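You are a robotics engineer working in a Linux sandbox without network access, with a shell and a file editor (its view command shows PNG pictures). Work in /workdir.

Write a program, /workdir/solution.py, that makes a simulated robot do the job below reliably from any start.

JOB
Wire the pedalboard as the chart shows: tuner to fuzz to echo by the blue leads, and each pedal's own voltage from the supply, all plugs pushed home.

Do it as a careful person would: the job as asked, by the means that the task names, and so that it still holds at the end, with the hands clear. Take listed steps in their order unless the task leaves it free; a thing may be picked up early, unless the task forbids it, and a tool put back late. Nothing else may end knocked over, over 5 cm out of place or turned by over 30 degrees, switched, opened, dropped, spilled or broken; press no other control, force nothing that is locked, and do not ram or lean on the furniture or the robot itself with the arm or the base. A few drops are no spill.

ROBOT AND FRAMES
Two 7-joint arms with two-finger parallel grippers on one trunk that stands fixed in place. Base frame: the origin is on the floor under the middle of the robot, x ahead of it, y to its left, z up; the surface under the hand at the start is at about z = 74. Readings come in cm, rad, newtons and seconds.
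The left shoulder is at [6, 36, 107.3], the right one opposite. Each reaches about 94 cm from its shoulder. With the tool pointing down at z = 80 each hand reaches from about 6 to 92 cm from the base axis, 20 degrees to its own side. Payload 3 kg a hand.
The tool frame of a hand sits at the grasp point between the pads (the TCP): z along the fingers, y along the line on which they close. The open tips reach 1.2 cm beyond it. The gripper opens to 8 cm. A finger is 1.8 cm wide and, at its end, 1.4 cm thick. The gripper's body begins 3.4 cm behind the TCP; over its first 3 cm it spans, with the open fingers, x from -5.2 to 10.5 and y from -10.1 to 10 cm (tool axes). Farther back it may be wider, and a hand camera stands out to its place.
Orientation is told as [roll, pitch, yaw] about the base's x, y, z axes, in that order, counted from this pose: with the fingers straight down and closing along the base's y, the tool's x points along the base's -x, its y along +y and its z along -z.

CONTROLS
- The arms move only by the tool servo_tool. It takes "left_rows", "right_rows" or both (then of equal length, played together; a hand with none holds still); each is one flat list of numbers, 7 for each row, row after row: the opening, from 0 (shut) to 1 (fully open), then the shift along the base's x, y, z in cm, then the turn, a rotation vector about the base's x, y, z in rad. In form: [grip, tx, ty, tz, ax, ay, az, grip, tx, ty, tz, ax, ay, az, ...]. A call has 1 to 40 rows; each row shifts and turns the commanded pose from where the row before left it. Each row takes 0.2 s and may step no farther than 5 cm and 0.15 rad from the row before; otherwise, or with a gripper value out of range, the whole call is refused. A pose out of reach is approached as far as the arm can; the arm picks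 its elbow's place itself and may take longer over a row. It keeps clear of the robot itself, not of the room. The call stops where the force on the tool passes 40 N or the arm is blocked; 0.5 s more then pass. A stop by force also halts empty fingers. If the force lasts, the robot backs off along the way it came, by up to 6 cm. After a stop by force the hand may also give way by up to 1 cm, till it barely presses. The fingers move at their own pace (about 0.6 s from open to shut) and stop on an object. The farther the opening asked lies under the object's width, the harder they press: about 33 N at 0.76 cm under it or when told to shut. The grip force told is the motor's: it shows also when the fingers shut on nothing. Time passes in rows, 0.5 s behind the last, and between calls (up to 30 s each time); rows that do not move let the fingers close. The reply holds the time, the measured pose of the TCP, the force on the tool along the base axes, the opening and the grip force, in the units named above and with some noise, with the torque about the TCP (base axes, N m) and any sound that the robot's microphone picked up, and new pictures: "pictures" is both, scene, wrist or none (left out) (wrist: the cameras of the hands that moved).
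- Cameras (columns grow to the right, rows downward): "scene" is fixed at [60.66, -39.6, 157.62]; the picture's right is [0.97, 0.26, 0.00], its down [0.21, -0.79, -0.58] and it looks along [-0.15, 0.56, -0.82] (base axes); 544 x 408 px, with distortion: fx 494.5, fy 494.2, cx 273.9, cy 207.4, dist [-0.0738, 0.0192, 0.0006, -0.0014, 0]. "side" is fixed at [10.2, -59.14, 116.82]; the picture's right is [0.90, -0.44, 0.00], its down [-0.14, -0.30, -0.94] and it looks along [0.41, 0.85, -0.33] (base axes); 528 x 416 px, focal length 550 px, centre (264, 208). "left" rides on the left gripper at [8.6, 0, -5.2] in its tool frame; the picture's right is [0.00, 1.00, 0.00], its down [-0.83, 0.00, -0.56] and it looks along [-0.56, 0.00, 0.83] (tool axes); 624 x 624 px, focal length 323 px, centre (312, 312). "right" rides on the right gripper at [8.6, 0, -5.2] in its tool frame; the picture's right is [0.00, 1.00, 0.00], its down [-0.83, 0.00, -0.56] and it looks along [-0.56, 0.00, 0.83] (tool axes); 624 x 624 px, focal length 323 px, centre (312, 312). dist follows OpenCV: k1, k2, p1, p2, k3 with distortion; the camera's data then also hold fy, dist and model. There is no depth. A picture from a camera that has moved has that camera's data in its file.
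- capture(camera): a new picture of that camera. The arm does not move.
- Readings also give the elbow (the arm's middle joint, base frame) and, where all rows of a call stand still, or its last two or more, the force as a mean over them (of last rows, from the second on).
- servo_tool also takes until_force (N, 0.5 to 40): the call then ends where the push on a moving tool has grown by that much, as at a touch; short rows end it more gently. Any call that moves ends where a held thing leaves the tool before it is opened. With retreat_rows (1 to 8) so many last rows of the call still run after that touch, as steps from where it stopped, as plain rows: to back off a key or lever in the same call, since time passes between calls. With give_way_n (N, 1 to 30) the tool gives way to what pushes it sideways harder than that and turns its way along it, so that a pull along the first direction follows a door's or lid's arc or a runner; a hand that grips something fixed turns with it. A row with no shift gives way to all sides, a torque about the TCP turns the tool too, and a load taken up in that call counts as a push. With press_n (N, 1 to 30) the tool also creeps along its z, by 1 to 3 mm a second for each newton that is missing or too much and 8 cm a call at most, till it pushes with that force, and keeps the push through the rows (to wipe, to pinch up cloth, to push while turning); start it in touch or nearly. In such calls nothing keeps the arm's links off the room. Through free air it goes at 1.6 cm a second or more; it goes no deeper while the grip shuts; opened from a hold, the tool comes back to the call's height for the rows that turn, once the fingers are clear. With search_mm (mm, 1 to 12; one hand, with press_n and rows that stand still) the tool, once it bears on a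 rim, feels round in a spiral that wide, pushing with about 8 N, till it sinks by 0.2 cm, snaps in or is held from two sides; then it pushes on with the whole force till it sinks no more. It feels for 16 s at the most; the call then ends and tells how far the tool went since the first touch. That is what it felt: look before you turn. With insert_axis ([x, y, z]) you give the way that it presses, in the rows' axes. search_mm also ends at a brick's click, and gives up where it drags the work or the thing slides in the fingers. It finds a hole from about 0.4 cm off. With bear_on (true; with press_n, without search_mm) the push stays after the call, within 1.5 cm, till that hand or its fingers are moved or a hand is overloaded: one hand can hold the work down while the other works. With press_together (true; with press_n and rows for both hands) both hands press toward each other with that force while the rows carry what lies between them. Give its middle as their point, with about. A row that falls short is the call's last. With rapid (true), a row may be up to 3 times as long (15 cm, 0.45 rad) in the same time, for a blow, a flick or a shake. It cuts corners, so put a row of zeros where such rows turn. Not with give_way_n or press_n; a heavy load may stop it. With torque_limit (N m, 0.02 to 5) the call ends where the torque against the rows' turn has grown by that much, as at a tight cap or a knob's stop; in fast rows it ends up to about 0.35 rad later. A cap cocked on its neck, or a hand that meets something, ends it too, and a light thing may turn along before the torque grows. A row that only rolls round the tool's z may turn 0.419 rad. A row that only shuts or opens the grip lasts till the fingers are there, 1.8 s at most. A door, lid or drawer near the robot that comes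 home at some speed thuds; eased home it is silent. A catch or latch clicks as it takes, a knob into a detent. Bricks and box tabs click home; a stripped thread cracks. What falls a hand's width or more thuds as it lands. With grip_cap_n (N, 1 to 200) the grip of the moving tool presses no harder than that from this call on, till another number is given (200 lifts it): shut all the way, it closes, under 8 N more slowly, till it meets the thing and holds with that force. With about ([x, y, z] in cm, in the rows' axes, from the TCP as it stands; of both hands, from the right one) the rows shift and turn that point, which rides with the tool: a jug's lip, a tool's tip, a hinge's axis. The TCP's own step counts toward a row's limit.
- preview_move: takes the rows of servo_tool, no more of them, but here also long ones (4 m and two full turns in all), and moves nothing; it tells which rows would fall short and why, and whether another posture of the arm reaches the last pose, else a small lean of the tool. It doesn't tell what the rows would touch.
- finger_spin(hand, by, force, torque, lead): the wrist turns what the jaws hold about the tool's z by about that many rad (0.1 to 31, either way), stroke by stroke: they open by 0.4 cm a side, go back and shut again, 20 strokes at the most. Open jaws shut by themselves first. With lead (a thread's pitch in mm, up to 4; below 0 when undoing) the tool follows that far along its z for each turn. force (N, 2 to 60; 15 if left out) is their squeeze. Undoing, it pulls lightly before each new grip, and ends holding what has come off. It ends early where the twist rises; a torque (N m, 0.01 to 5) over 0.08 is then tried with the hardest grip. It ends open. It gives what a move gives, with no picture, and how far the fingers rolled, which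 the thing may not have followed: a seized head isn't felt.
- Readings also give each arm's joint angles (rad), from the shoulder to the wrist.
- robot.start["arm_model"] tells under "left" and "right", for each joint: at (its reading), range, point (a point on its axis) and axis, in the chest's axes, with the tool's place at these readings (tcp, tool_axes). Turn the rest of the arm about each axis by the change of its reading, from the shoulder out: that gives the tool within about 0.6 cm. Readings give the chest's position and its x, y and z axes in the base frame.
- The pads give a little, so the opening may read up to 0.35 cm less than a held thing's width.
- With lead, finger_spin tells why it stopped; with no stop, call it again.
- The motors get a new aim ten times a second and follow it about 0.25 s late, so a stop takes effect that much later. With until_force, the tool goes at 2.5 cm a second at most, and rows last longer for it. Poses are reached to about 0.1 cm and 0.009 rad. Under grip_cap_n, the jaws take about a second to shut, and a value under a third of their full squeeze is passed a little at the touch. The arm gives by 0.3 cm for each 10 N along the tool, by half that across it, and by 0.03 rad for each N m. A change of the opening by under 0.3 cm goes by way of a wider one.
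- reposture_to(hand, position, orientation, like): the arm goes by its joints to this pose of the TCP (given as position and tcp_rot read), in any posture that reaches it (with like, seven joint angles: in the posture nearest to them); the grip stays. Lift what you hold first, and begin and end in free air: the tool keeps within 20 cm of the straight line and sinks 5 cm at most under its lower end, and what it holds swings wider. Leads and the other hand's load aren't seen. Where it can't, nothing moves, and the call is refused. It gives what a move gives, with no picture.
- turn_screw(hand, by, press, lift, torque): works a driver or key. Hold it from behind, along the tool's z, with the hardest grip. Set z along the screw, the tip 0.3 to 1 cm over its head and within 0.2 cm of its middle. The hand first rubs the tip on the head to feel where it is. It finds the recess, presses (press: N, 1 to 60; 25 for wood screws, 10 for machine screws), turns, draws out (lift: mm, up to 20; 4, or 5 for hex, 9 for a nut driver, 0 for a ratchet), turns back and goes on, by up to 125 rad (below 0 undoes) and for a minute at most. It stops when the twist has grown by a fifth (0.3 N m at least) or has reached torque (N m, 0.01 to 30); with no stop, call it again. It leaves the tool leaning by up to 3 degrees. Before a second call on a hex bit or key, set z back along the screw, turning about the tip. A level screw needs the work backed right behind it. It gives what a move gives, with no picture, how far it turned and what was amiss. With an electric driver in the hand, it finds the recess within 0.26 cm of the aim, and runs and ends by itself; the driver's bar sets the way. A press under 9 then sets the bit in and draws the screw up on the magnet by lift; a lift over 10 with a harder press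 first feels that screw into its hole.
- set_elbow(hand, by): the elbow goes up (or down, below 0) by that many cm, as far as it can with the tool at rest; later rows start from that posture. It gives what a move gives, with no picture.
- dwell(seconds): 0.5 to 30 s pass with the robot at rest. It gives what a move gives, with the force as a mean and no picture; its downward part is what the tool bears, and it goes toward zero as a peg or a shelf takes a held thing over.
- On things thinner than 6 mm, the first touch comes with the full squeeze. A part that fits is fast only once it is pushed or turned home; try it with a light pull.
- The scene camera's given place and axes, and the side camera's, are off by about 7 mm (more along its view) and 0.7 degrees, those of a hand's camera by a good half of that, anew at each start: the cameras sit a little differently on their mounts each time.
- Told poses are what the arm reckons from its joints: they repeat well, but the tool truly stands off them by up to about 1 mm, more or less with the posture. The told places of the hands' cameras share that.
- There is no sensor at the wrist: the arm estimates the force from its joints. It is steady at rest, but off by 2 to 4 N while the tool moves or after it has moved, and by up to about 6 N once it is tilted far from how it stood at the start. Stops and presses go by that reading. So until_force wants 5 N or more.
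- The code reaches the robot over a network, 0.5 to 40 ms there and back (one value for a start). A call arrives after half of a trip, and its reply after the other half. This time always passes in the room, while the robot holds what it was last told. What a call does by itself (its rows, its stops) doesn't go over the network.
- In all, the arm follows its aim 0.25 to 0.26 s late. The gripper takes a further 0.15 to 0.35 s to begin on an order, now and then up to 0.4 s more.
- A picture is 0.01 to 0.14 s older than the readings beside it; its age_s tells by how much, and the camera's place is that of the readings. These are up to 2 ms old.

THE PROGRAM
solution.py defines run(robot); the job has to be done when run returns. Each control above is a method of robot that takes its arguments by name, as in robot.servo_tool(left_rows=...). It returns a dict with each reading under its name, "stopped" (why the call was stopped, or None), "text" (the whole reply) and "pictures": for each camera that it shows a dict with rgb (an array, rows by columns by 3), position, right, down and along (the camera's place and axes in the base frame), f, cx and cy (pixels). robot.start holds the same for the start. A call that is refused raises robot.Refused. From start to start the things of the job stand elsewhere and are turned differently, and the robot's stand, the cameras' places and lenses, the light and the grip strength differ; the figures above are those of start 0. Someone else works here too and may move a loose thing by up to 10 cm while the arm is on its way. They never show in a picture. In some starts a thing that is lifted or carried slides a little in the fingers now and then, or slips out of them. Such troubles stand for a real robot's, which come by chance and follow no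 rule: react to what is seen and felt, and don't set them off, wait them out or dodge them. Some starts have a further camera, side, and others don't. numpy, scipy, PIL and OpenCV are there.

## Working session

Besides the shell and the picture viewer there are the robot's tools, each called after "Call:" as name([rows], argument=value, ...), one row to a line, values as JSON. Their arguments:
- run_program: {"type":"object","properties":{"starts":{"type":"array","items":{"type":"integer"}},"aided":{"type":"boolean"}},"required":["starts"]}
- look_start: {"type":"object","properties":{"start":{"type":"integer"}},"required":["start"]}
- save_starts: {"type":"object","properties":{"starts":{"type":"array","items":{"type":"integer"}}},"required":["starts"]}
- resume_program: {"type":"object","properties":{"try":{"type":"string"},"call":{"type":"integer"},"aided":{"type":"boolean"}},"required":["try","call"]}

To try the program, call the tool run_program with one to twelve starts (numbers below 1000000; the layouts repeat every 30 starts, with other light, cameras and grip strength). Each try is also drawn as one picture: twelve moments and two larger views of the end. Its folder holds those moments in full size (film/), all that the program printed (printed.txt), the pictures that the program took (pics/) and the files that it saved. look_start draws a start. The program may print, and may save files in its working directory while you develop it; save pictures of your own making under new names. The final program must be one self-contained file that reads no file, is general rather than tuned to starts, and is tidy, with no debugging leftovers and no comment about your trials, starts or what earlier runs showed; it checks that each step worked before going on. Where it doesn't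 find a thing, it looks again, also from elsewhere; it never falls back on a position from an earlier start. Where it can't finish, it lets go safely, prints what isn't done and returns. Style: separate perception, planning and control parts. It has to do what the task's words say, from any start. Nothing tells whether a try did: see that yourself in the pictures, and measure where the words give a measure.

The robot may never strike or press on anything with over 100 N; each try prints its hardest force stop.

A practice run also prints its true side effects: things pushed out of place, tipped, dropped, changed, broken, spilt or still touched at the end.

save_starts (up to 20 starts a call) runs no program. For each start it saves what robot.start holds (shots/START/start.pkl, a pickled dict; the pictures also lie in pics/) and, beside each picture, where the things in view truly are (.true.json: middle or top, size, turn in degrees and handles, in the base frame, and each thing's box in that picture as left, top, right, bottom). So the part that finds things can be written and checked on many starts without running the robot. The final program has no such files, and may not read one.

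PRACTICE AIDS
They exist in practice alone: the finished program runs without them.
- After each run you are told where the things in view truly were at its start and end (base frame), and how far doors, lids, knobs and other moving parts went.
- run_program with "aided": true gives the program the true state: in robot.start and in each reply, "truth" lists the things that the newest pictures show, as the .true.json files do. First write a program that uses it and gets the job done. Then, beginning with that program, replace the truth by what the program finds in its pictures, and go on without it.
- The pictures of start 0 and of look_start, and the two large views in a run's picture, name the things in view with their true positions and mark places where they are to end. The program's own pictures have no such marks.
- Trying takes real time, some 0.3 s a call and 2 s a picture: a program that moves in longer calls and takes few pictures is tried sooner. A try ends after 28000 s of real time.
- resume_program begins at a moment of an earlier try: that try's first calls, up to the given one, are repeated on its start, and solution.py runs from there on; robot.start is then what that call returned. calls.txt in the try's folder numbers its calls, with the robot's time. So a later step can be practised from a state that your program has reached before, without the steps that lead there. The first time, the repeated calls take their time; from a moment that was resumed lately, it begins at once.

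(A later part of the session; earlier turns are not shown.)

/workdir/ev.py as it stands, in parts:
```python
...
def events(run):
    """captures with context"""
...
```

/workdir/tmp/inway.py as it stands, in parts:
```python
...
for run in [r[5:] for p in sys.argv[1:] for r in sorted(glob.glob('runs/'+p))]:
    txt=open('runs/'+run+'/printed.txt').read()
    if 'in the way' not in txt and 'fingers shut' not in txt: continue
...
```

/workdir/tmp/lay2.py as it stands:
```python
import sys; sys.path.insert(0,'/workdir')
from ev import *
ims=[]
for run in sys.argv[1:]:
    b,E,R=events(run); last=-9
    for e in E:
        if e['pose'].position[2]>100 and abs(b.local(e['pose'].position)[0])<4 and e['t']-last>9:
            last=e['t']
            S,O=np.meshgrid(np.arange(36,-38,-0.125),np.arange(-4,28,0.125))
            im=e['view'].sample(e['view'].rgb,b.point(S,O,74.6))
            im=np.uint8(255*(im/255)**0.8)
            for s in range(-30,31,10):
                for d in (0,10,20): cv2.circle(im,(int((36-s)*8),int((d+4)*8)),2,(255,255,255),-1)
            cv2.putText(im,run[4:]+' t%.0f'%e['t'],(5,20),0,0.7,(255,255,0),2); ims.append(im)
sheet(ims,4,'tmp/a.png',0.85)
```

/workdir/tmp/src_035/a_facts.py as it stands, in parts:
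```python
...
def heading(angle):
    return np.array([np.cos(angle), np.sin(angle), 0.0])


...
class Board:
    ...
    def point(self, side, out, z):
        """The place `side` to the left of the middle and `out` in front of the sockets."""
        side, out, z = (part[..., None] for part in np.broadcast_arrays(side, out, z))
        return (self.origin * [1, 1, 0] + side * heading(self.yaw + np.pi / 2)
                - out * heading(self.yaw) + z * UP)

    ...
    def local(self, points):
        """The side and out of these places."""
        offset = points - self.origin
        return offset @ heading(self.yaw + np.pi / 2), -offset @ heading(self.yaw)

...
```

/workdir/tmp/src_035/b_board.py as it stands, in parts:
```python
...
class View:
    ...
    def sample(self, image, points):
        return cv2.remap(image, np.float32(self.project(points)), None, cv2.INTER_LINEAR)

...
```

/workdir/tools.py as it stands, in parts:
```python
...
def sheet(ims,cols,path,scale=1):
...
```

View /workdir/tmp/a.png

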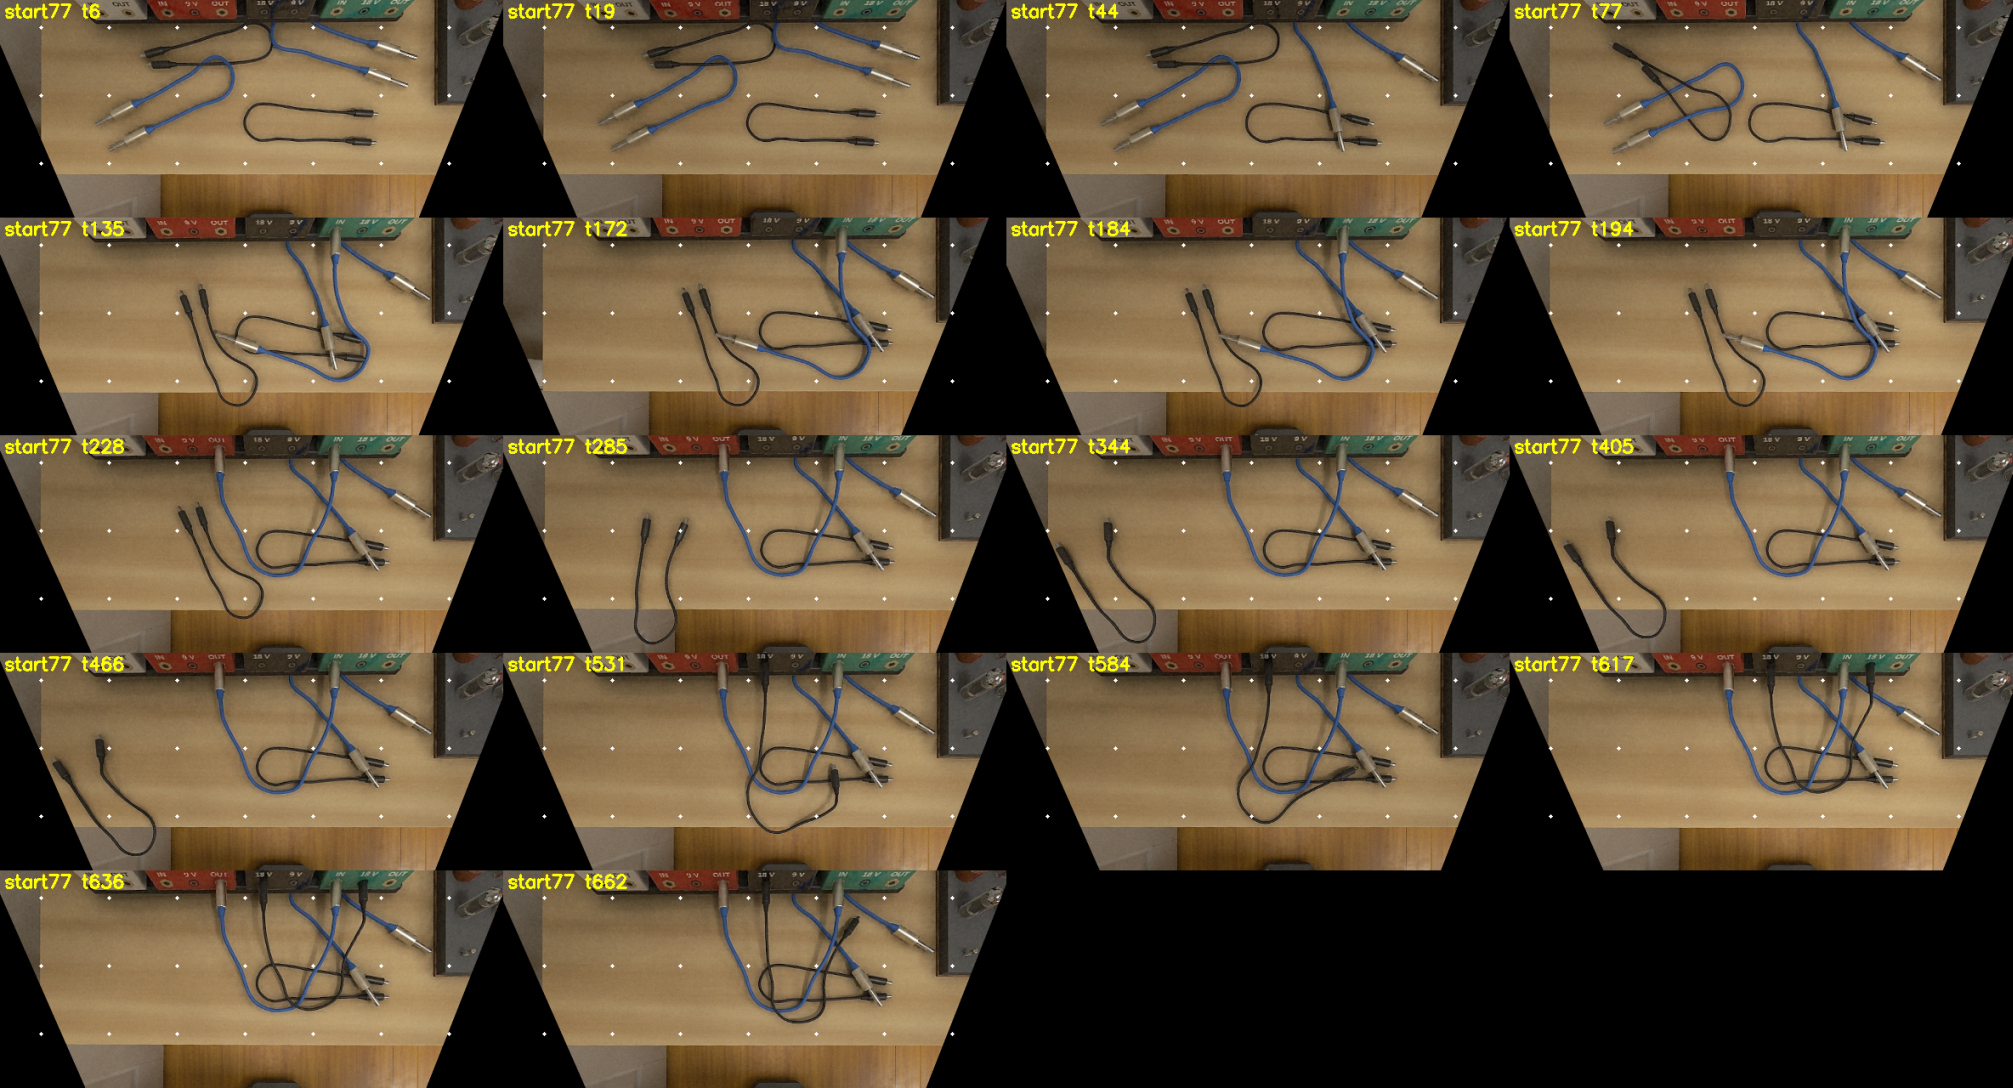

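```bash
cd /workdir && ls runs | sed 's/_start.*//' | uniq -c | tr '\n' ' '; echo; grep -H -i "cord to\|Dragging\|Raking" runs/*/printed.txt | sed 's/runs\///; s/\/printed.txt//' | cut -c1-70; ls tmp | tr '\n' ' '; cat ev.py
```

```text
      1 003       1 004       1 005       1 006       1 007       1 008       3 009       9 010       1 011       3 012       2 013       3 014       3 015       6 016       3 017       9 018       3 019       3 020       1 021       1 022       1 023       1 024       1 025       1 026       6 027       1 028       1 029       6 030       6 031       6 032      12 033       1 034      12 035 
020_start1:18 black cord to LAY left
020_start1:164 blue cord to LAY left
020_start1:186 black cord to LAY left
020_start3:20 blue cord to LAY left
020_start5:61 blue cord to LAY left
020_start5:164 blue cord to LAY left
027_start11:20 blue cord to LAY left
027_start14:65 black cord to LAY left
027_start14:105 black cord to LAY left
027_start14:143 black cord to LAY left
027_start14:247 blue cord to LAY left
027_start14:349 blue cord to LAY left
027_start14:606 black cord to LAY left
027_start14:723 black cord to LAY left
027_start14:781 black cord to LAY left
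027_start16:22 blue cord to LAY left
027_start21:191 black cord to LAY left
027_start21:208 black cord to LAY right
027_start21:227 black cord to LAY left
027_start6:333 black cord to LAY left
027_start8:21 blue cord to LAY left
027_start8:83 blue cord to LAY left
030_start0:21 blue cord to LAY left
030_start0:194 black cord to LAY left
030_start14:72 Dragging a blue lead into the open left
030_start14:101 Dragging a blue lead into the open left
030_start14:135 black cord to LAY left
030_start14:334 black cord to LAY left
030_start14:390 Dragging a blue lead into the open left
030_start19:17 blue cord to LAY left
030_start19:60 blue cord to LAY left
030_start19:193 black cord to LAY left
030_start19:253 black cord to LAY left
030_start25:64 blue cord to LAY left
030_start25:195 black cord to LAY left
030_start26:62 blue cord to LAY left
030_start26:189 black cord to LAY left
031_start12:108 blue cord to LAY left
031_start12:168 Dragging a black lead into the open left
031_start13:20 black cord to LAY left
031_start17:19 Dragging a blue lead into the open left
031_start17:45 blue cord to LAY left
031_start17:94 black cord to LAY left
031_start18:18 blue cord to LAY left
031_start18:106 black cord to LAY left
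031_start18:327 blue cord to LAY left
031_start18:443 black cord to LAY left
031_start18:468 black cord to LAY left
032_start20:21 black cord to LAY left
032_start20:70 blue cord to LAY left
032_start20:547 Dragging a black lead into the open left
032_start24:104 Dragging a blue lead into the open left
032_start24:185 blue cord to LAY left
032_start24:275 black cord to LAY left
032_start24:462 black cord to LAY left
032_start27:281 black cord to LAY left
032_start28:19 black cord to LAY left
032_start29:244 black cord to LAY left
032_start29:304 blue cord to LAY left
033_start32:215 Dragging a black lead into the open left
033_start32:243 black cord to LAY left
033_start32:301 Dragging a black lead into the open left
033_start32:388 Dragging a black lead into the open left
033_start32:497 black cord to LAY left
033_start33:265 blue cord to LAY left
033_start33:412 black cord to LAY left
033_start34:20 black cord to LAY left
033_start34:64 Dragging a blue lead into the open left
033_start35:108 blue cord to LAY left
033_start46:111 blue cord to LAY left
033_start47:18 Dragging a blue lead into the open left
033_start47:46 Dragging a black lead into the open left
033_start47:79 black cord to LAY left
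033_start47:170 blue cord to LAY left
033_start47:432 black cord to LAY left
033_start54:100 black cord to LAY left
033_start54:119 black cord to LAY left
033_start54:140 black cord to LAY left
033_start54:161 blue cord to LAY right
034_start50:216 Raking a blue lead away from the board left
034_start50:248 Raking a blue lead away from the board left
034_start50:276 Dragging a blue lead into the open left
035_start60:148 Dragging a black lead into the open left
035_start66:196 Dragging a black lead into the open left
035_start68:19 blue cord to LAY left
035_start74:20 Dragging a blue lead into the open left
035_start74:47 Raking a blue lead away from the board left
035_start74:552 black cord to LAY left
035_start74:604 Dragging a blue lead into the open left
035_start74:722 Dragging a blue lead into the open left
035_start77:19 Dragging a blue lead into the open left
035_start77:50 Dragging a black lead into the open left
035_start77:233 black cord to LAY left
035_start85:20 blue cord to LAY right
035_start86:21 blue cord to LAY left
035_start89:18 black cord to LAY left
035_start89:213 black cord to LAY left
035_start89:315 Dragging a blue lead into the open left
035_start89:496 Dragging a blue lead into the open left
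035_start89:522 blue cord to LAY left
035_start89:575 Dragging a blue lead into the open left
a.png all30.py b.png bends.py boards.pkl c2.py c3.py cal_009_start0.pkl cal_009_start16.pkl cal_009_start20.pkl cal_010_start1.pkl cal_010_start2.pkl cal_010_start3.pkl cal_010_start4.pkl cal_010_start5.pkl cal_010_start6.pkl cal_010_start7.pkl cal_010_start8.pkl cal_010_start9.pkl cl2.py cordlays.py cross.py d14.py d30.py d31.py dev_resume.py e003.npy e1.py e2.py e3.py e30.py e31.py e32.py e33.py e34.py e35.py e40.py e41.py e42.py e43.py f_plan_old.py false.py firsts.pkl holds.pkl holds.py holds2.py holds3.py holds4.py holds5.py holds_all.pkl holds_old.pkl holdview.py hset.pkl hset.py hv.py inway.py land.py land2.py lay.py lay2.py lay30.py leads.py mkfirsts.py oe.py p_new.txt p_old.txt plan_after.txt plan_before.txt pushes.py q1.py q2.py q3.py q4.py q5.py q6.py r0.png r1.png r2.png r3.png r4.png reach.py s0.png s1.png s2.png s3.png s4.png seats.py seats2.py seats3.py sounds.py src_016 src_019 src_027 src_032 src_033 src_035 sub.py traps.py valve.py x.py from lib import *
from tools import *
def events(run):
    """captures with context"""
    R=rec(run); last=dict(R[0][2]); note=''; out=[]; end=[k for n,k,r in R if n=='note:end']
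    first=[k['board'] for n,k,r in R if n.startswith('note:') and k.get('board')]
    board=Board(*first[0]) if first else None; mounts=dict(zip(('left','right'),end[0]['mounts'])) if end else {}
    for i,(n,k,r) in enumerate(R):
        if n.startswith('note:'): note=n[5:]; continue
        last.update({a:b for a,b in r.items() if a not in('pictures',)})
        if n=='capture' and k['camera'] in('left','right'):
            c=k['camera']; _,p,y=last[c+'_tcp_rot']
            out.append(dict(i=i,t=last['t'],note=note,cam=c,view=View(r['pictures'][c],mounts.get(c,np.zeros(6)),float(last[c+'_opening'])),pose=Pose(np.array(last[c+'_position']),y,-p),truth=r.get('truth',[]),opening=float(last[c+'_opening'])))
    return board,out,R
```

```bash
cd /workdir && cat > tmp/ba.py <<'E'
import sys,glob; sys.path.insert(0,'/workdir')
from ev import *
# before/after of steps whose note contains argv[1]
ims=[]
def rect(b,e):
    S,O=np.meshgrid(np.arange(32,-32,-0.15),np.arange(-3,25,0.15))
    im=e['view'].sample(e['view'].rgb,b.point(S,O,74.6)); return np.ascontiguousarray(np.uint8(255*(im/255)**0.8))
def px(b,p): s,d=b.local(np.array(p)); return int((32-s)/0.15),int((d+3)/0.15)
for run in sys.argv[2:]:
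    b,E,R=events(run); S=[e for e in E if e['pose'].position[2]>100 and abs(b.local(e['pose'].position)[0])<4.5]
    for i,(n,k,r) in enumerate(R):
        if n.startswith('note:') and sys.argv[1] in n:
            before=[e for e in S if e['i']<i]; after=[e for e in S if e['i']>i]
            if not(before and after): continue
            A,B=rect(b,before[-1]),rect(b,after[0]); c='right' if 'right' in n else 'left'
            way=[(x[c+'_position'],x[c+'_tcp_rot'][2]) for m,_,x in R[i:after[0]['i']] if x and c+'_position' in x and x[c+'_position'][2]<78.5]
            for j,(p,y) in enumerate(way):
                for im in(A,B): cv2.circle(im,px(b,p),3,(255,0,0),-1)
                if j==0: cv2.line(A,px(b,p),px(b,np.array(p)+3*heading(y)),(255,0,0),1)
            cv2.putText(A,run+' t%.0f'%before[-1]['t'],(5,180),0,0.5,(255,255,0),1); ims+=[A,B]
sheet(ims,4,'tmp/a.png',1.0)
E
python tmp/ba.py Dragging 030_start14 031_start12 031_start17 032_start20 032_start24 033_start32 033_start34 033_start47 035_start60 035_start66 035_start74 035_start89
```

```text
(no output)
```

View /workdir/tmp/a.png

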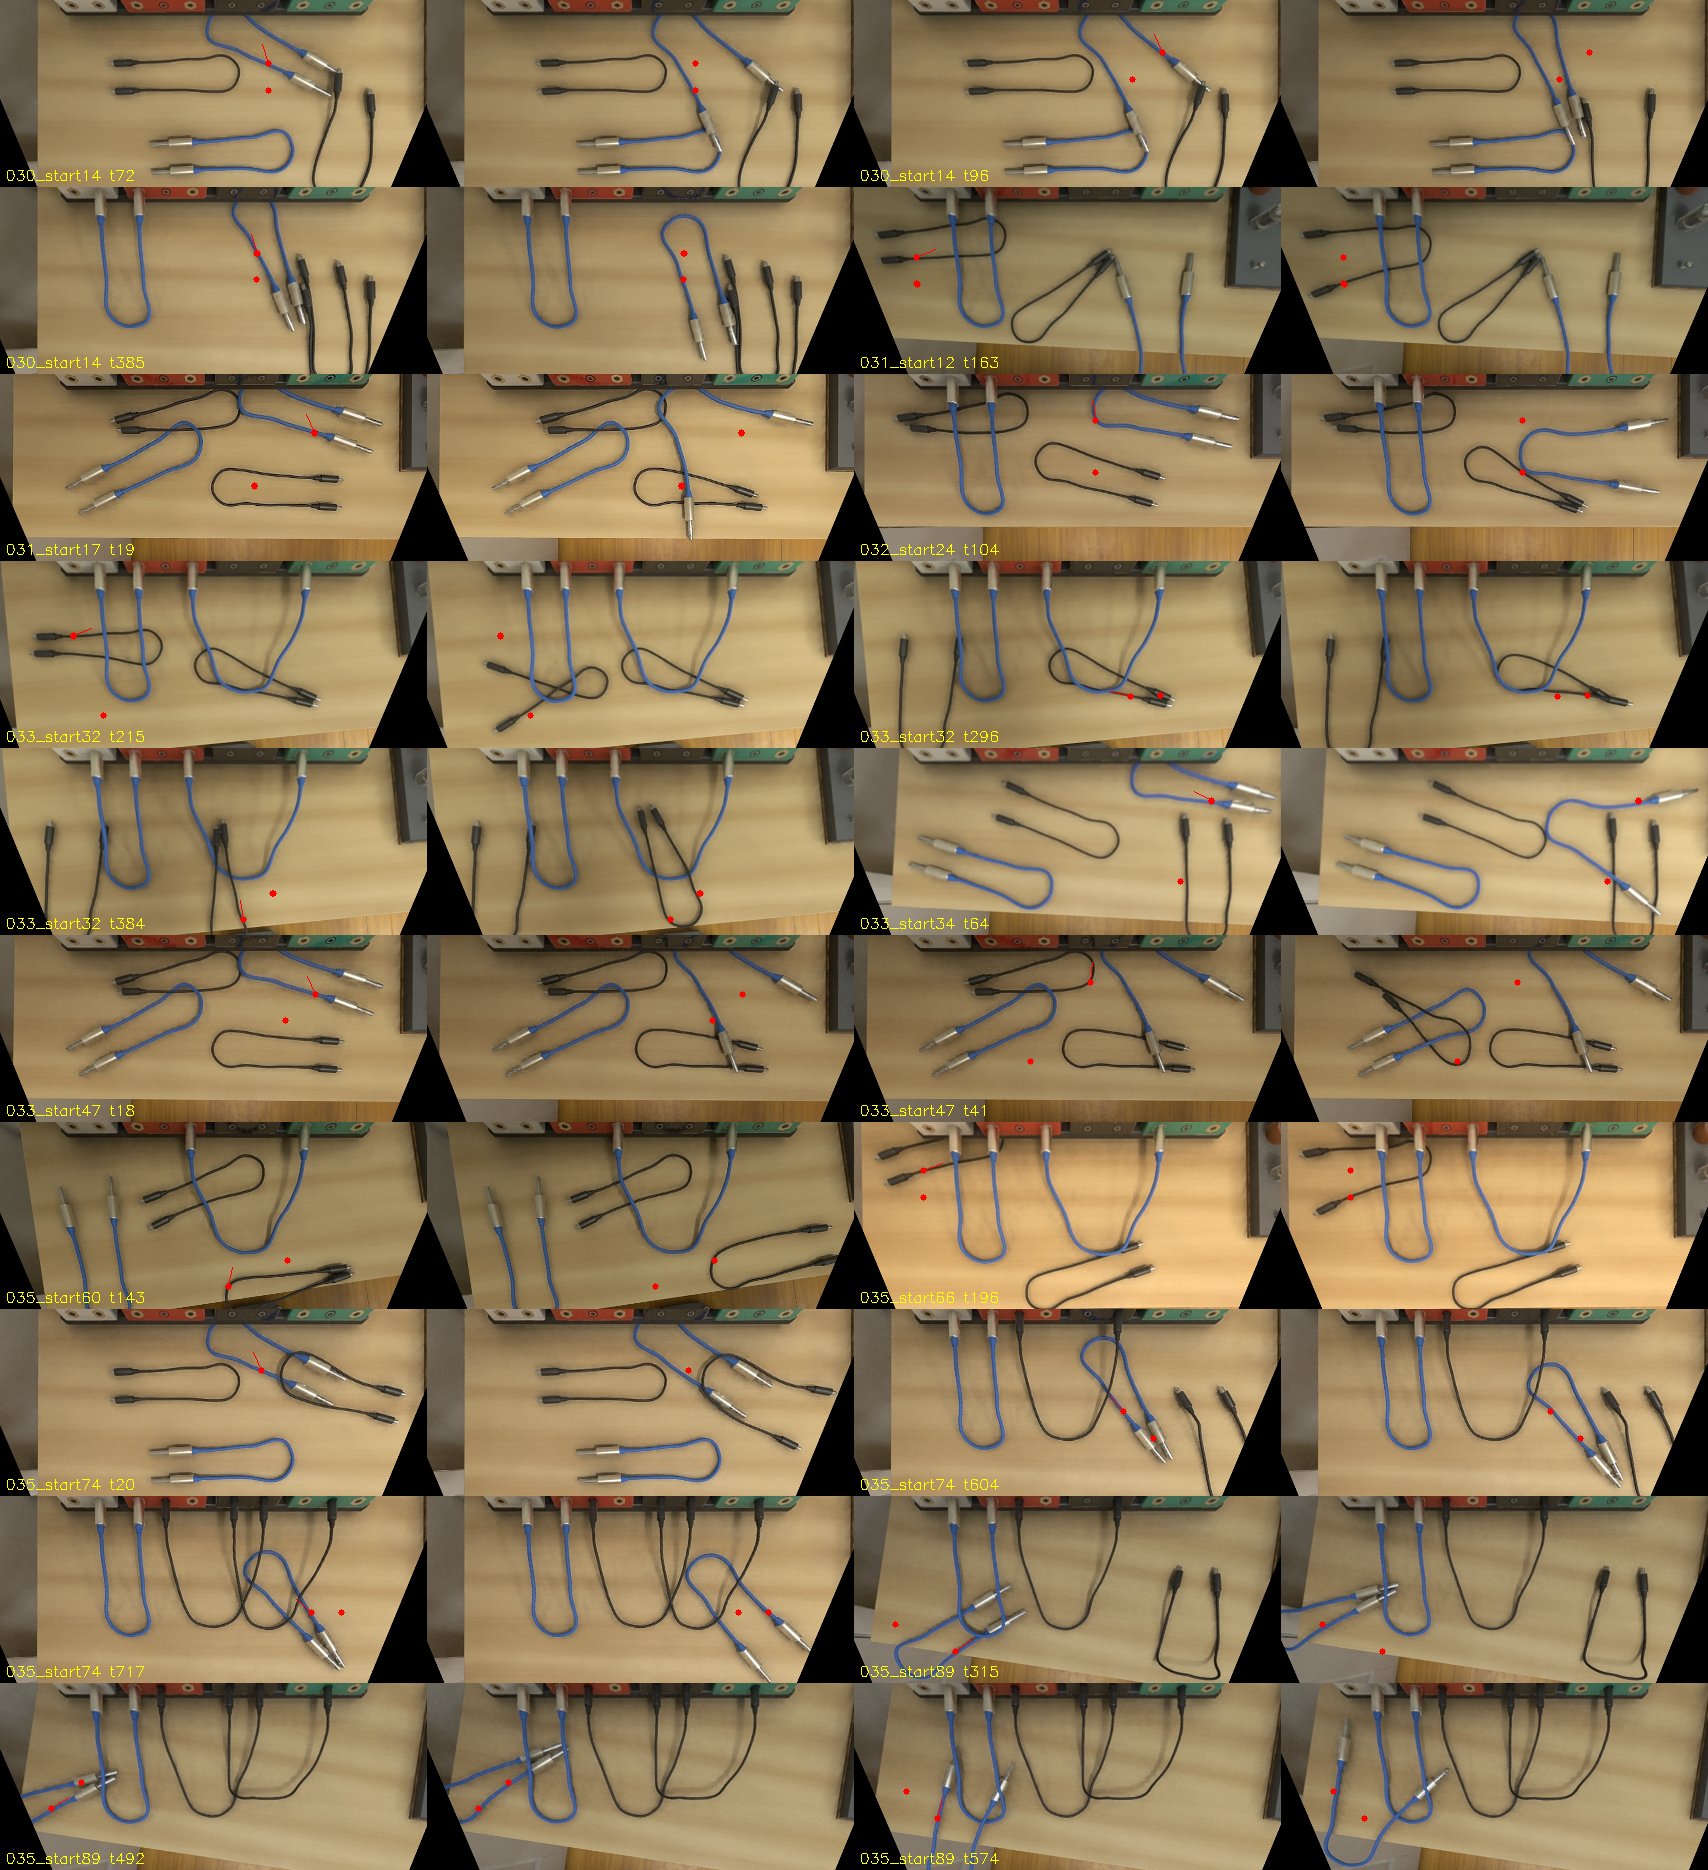

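```bash
cd /workdir && for r in 74 89 79; do echo == $r; grep -v hold runs/035_start$r/printed.txt | cut -c1-70 | tr '\n' ';'; done; cat tmp/plan_after.txt | cut -c1-190; sed -i 's/sheet(ims,4,.tmp\/a.png.,0.85)/sheet(ims,5,"tmp\/a.png",0.66)/' tmp/lay2.py; python tmp/lay2.py 035_start74 035_start89
```

```text
== 74
20 Dragging a blue lead into the open left;38 Trouble: the fingers shut to 0.00 cm, not to 0.55 cm;47 Raking a blue lead away from the board left;75 black>supply 9 V left;126 black>fuzz 9 V left;161 black>LAY left;225 blue>fuzz in left;288 blue>tuner out left;325 black>LAY left;380 black>LAY left;436 black>LAY left;495 black>LAY left;552 black cord to LAY left;604 Dragging a blue lead into the open left;626 black>supply 18 V left;675   rock -0.3 True;683 black>echo 18 V left;722 Dragging a blue lead into the open left;744 blue>echo in left;804 blue>fuzz out left;830   rock -0.3 False;832   rock 0.3 True;849   seats [ 0.01 -0.02  0.1   0.03  0.11  0.1  -0.01  0.1 ];857 The pedalboard is wired.;real 1978 cpu 79 {'servo_tool': 1649, 'capture': 126, 'reposture_to': ;== 89
18 black cord to LAY left;33 Trouble: something is in the way of the fingers;36 blue>fuzz in left;86 blue>tuner out left;119 black>fuzz 9 V left;180 black>supply 9 V left;213 black cord to LAY left;263 black>LAY left;315 Dragging a blue lead into the open left;345 black>LAY left;402 black>supply 18 V left;448   rock -0.3 True;457 black>echo 18 V left;490 Trouble: no loose lead is to be seen;496 Dragging a blue lead into the open left;522 blue cord to LAY left;575 Dragging a blue lead into the open left;597 blue>fuzz out left;653 blue>echo in left;656 Trouble: there is no room for the fingers;663 Laying the lead in fuzz out again left;713 Laying the lead in fuzz out again left;762 blue>echo in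 left;818 blue>fuzz out left;860   seats [-0.07 -0.1  -0.01 -0.04  0.14  0.13  0.07  0.19];868 The pedalboard is wired.;real 2043 cpu 67 {'servo_tool': 1711, 'capture': 126, 'dwell': 108, 'r;== 79
18 blue>tuner out left;71 blue>fuzz in left;94   rock -0.3 False;96   rock 0.3 False;96   push False 0.18 -0.86;122 black>LAY left;186 blue>echo in left;243 Laying the lead in echo in again left;296 Laying the lead in echo in again left;347 blue>fuzz out left;404 blue>echo in left;436 black>supply 9 V left;492 black>fuzz 9 V left;523 black>supply 18 V left;564 Trouble: the plug does not sit well in the fingers;578 black>LAY left;631 black>supply 18 V left;689 black>echo 18 V left;730   seats [-0.09 -0.09 -0.01 -0.05  0.01 -0.01  0.03 -0.08];739 The pedalboard is wired.;real 1806 cpu 56 {'servo_tool': 1520, 'capture': 109, 'dwell': 94, 're;0 u2u2a2a2 L20 R-25 l 7.1 blue 11,17 c0.1>LAY land 17 6s | B+1(-24,8)[0.5 0.0 0.4] C+1(-17,15)[0.0 0.3 1.0] D-1(8,12)[0.5 1.0 0.1] A+1(16,9)[0.0 0.0 0.1]
1 u2a2u2a2 L20 R-27 l 12.1 CORD0.4 -9,16 c0.7>LAY land -23 6s | lay(U4,4)>-14[2.8 0.0] C-1(9,10)[1.4 0.0 0.5] B-1(-11,9)[0.0 0.0 0.3] D-1(-19,9)[0.0 0.0 0.1] A+1(16,18)[0.0 0.2 0.3]
2 a2u2u2a2 L24 R-22 l 3.7 blue -16,9 c0.3>echo in land -5 6s | C+1(-11,20)[0.0 1.1 0.5] D-1(25,12)[0.0 0.0 0.1] A+1(23,18)[0.0 0.0 0.1]
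3 a2u2a2u2? L21 R-26 l 10.0 blue 11,16 c0.0>echo in land -3 7s | lay(U-8,18)>16[0.1 0.4] D-1(5,12)[0.0 2.3 1.9] C+1(-20,20)[0.0 1.0 0.1] A+1(13,9)[0.0 0.0 0.1]
4 u2a2a2u2 L20 R-28 l 8.3 CORD0.4 -1,11 c0.3>LAY land -20 6s | C-1(10,7)[0.7 0.0 0.5] B-1(21,15)[0.0 0.3 0.3] D-1(-16,9)[0.1 0.0 0.1] A+1(-27,7)[0.0 1.0 0.3]
5 a2u2u2a2 L24 R-22 l 9.4 CORD0.6 -1,14 c0.5>LAY land -21 6s | A+1(-13,8)[2.1 0.0 1.9] C-1(-9,12)[0.0 0.1 0.5] B-1(-18,9)[0.1 0.0 0.3] D-1(23,10)[0.1 1.0 0.1]
6 a2u2u2a2 L26 R-21 l 2.8 blue -14,12 c0.0>echo in land -3 6s | A+1(20,16)[0.0 0.0 0.9] C+1(-11,20)[0.0 0.4 0.6] D-1(26,5)[0.2 0.5 0.1]
7 a2a2u2u2 L23 R-24 l 4.4 blue -22,8 c1.3>fuzz out land -6 9s | D-1(17,11)[0.3 0.5 0.5] A+1(13,18)[0.0 0.7 0.5] C+1(-24,23)[0.0 0.0 0.6]
8 a2u2u2a2 L16 R-30 l 7.3 CORD0.6 1,8 c0.5>LAY land -28 8s | C-1(4,14)[0.0 0.0 1.5] B-1(15,20)[0.0 0.0 1.0] D-1(-20,14)[0.0 0.7 0.1] A+1(-30,9)[0.1 0.0 0.7]
9 a2u2u2a2 L30 R-16 l 7.3 blue -8,12 c0.1>echo in land -9 7s | C+1(-9,19)[0.1 2.3 1.5] D-1(15,8)[0.7 1.0 0.1] A+1(23,12)[0.0 0.0 0.1]
10 a2a2u2u2 L22 R-24 l 4.3 blue -18,9 c1.5>echo in land -3 7s | C+1(14,11)[0.3 0.5 0.1] A+1(18,19)[0.0 0.0 0.5] D-1(-13,14)[0.5 0.7 0.1]
11 a2u2u2a2 L22 R-24 l 9.5 blue 19,15 c0.0>fuzz in land 19 6s | lay(U-3,5)>20[0.6 0.0] lay(U-6,13)>2[0.1 0.5] C-1(4,9)[0.0 0.0 0.5] B-1(23,9)[0.0 0.0 0.6] D-1(-24,13)[0.0 0.0 0.1]
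12 a2a2u2u2 L28 R-18 l 5.2 blue -13,9 c1.0>echo in land -3 11s | A+1(21,13)[0.0 0.0 0.9] C+1(-9,19)[1.0 0.5 0.6] D-1(26,8)[0.0 0.5 0.1]
13 u2u2a2a2 L22 R-23 l 6.5 blue -21,9 c1.2>echo in land -3 6s | D-1(10,10)[1.8 0.5 1.6] C+1(-22,17)[0.0 1.0 0.2] A+1(17,18)[0.0 0.0 0.1]
14 a2a2u2u2 L21 R-26 l 4.9 DRAG -7,6 c2.8 y0.4 by -9,8 6s | 
15 a2u2a2u2 L25 R-22 l 5.4 black -6,23 c1.2>supply 9 V land 1 7s | B-1(-13,8)[0.2 0.4 0.3] D-1(20,9)[0.7 0.5 0.1] A+1(23,19)[0.0 0.0 0.1]
16 a2u2u2a1 L26 R-20 l 8.0 CORD0.6 -0,8 c0.2>LAY land -14 6s | A-1(12,19)[0.0 0.0 2.6] C+1(-4,19)[0.0 0.7 0.7] B-1(-11,9)[0.0 0.0 0.3] D-1(29,10)[0.0 0.5 0.1]
17 u2a2a2u2 L24 R-22 l 5.4 DRAG -15,6 c1.6 y0.4 by 4,4 6s | 
18 a2u2u2a2 L24 R-23 l 9.5 black -19,13 c0.5>fuzz 9 V land -5 6s | lay(-19,8)>-20[2.0 0.5] B-1(23,16)[0.0 0.1 0.3] D-1(14,10)[0.9 1.0 0.5] A+1(-23,9)[0.3 0.0 0.1]
19 a2a2u2u2 L27 R-20 l 9.4 blue 15,14 c0.2>tuner out land 7 7s | lay(U2,6)>-14[0.1 0.0] C-1(-4,14)[0.0 0.5 0.5] B-1(-11,9)[0.0 0.0 0.3] D-1(24,7)[0.2 0.8 0.1]
20 a2u2a2u2 L22 R-25 l 6.6 blue -11,9 c1.6>echo in land -3 6s | C+1(-25,20)[0.0 0.3 1.6] D-1(18,9)[1.7 1.0 0.1] A+1(21,13)[0.0 0.1 0.1]
21 u2a2u2a2? L18 R-29 l 6.7 blue -25,7 c0.7>echo in land -8 6s | C+1(11,11)[1.0 0.1 1.9] D-1(-25,11)[0.1 0.0 0.1] A+1(18,14)[0.0 0.6 0.5]
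22 u2a2a2u2 L18 R-28 l 4.1 blue 8,22 c0.0>fuzz out land -2 6s | C+1(17,8)[1.7 0.5 0.1] A+1(-27,8)[0.1 0.5 0.9] D-1(-17,15)[0.0 0.0 0.1]
23 a2u2u2a2 L20 R-28 l 5.2 blue 7,14 c0.5>echo in land -8 6s | C+1(17,10)[0.6 0.1 0.1] A+1(-17,11)[0.4 1.0 0.7] D-1(-28,3)[0.8 0.5 0.1]
24 a2u2a2u2 L24 R-22 l 7.3 blue 14,11 c0.2>fuzz in land 19 7s | lay(U-4,2)>-20[1.2 0.0] C-1(-12,12)[0.0 0.0 0.5] B-1(-17,9)[0.1 0.0 0.3] D-1(24,8)[0.1 0.8 0.1]
25 a2a2u2u2 L21 R-25 r 7.4 CORD0.6 1,7 c0.5>LAY land -21 7s | lay(16,13)>14[0.0 0.0] B+1(6,15)[0.0 0.3 0.3] C+1(11,9)[0.0 0.0 0.1] A+1(-22,9)[0.2 0.5 0.5] D-1(-17,16)[0.0 1.0 0.1]
26 u2u2a2a2 L28 R-19 l 10.5 blue 23,15 c0.0>LAY land 23 6s | lay(U1,9)>-17[0.1 0.0] C-1(-8,16)[0.7 1.8 0.5] B-1(-14,9)[0.2 0.0 0.3] D-1(16,10)[0.2 0.7 0.1] A+1(22,9)[0.0 0.0 0.1]
27 a2u2a2u2 L24 R-24 l 6.7 blue -20,8 c1.0>echo in land -6 6s | D-1(20,8)[1.0 0.3 1.6] A+1(17,13)[0.0 0.1 0.5] C+1(-23,19)[0.1 1.0 0.6]
28 a2a2u2u2 L22 R-25 l 7.4 CORD0.4 3,6 c1.0>LAY land 10 6s | C-1(-18,14)[0.0 0.0 0.5] B-1(-25,6)[0.7 0.3 0.3] D-1(14,9)[0.0 0.5 0.1] A+1(18,13)[0.0 0.0 0.1]
29 a2a2u2u2 L22 R-25 l 8.7 CORD0.4 0,6 c1.2>LAY land 21 6s | B+1(11,12)[0.0 1.8 0.4] C+1(16,9)[0.0 0.0 0.1] A+1(-19,13)[0.3 1.0 0.5] D-1(-25,18)[0.0 0.3 0.1]
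```

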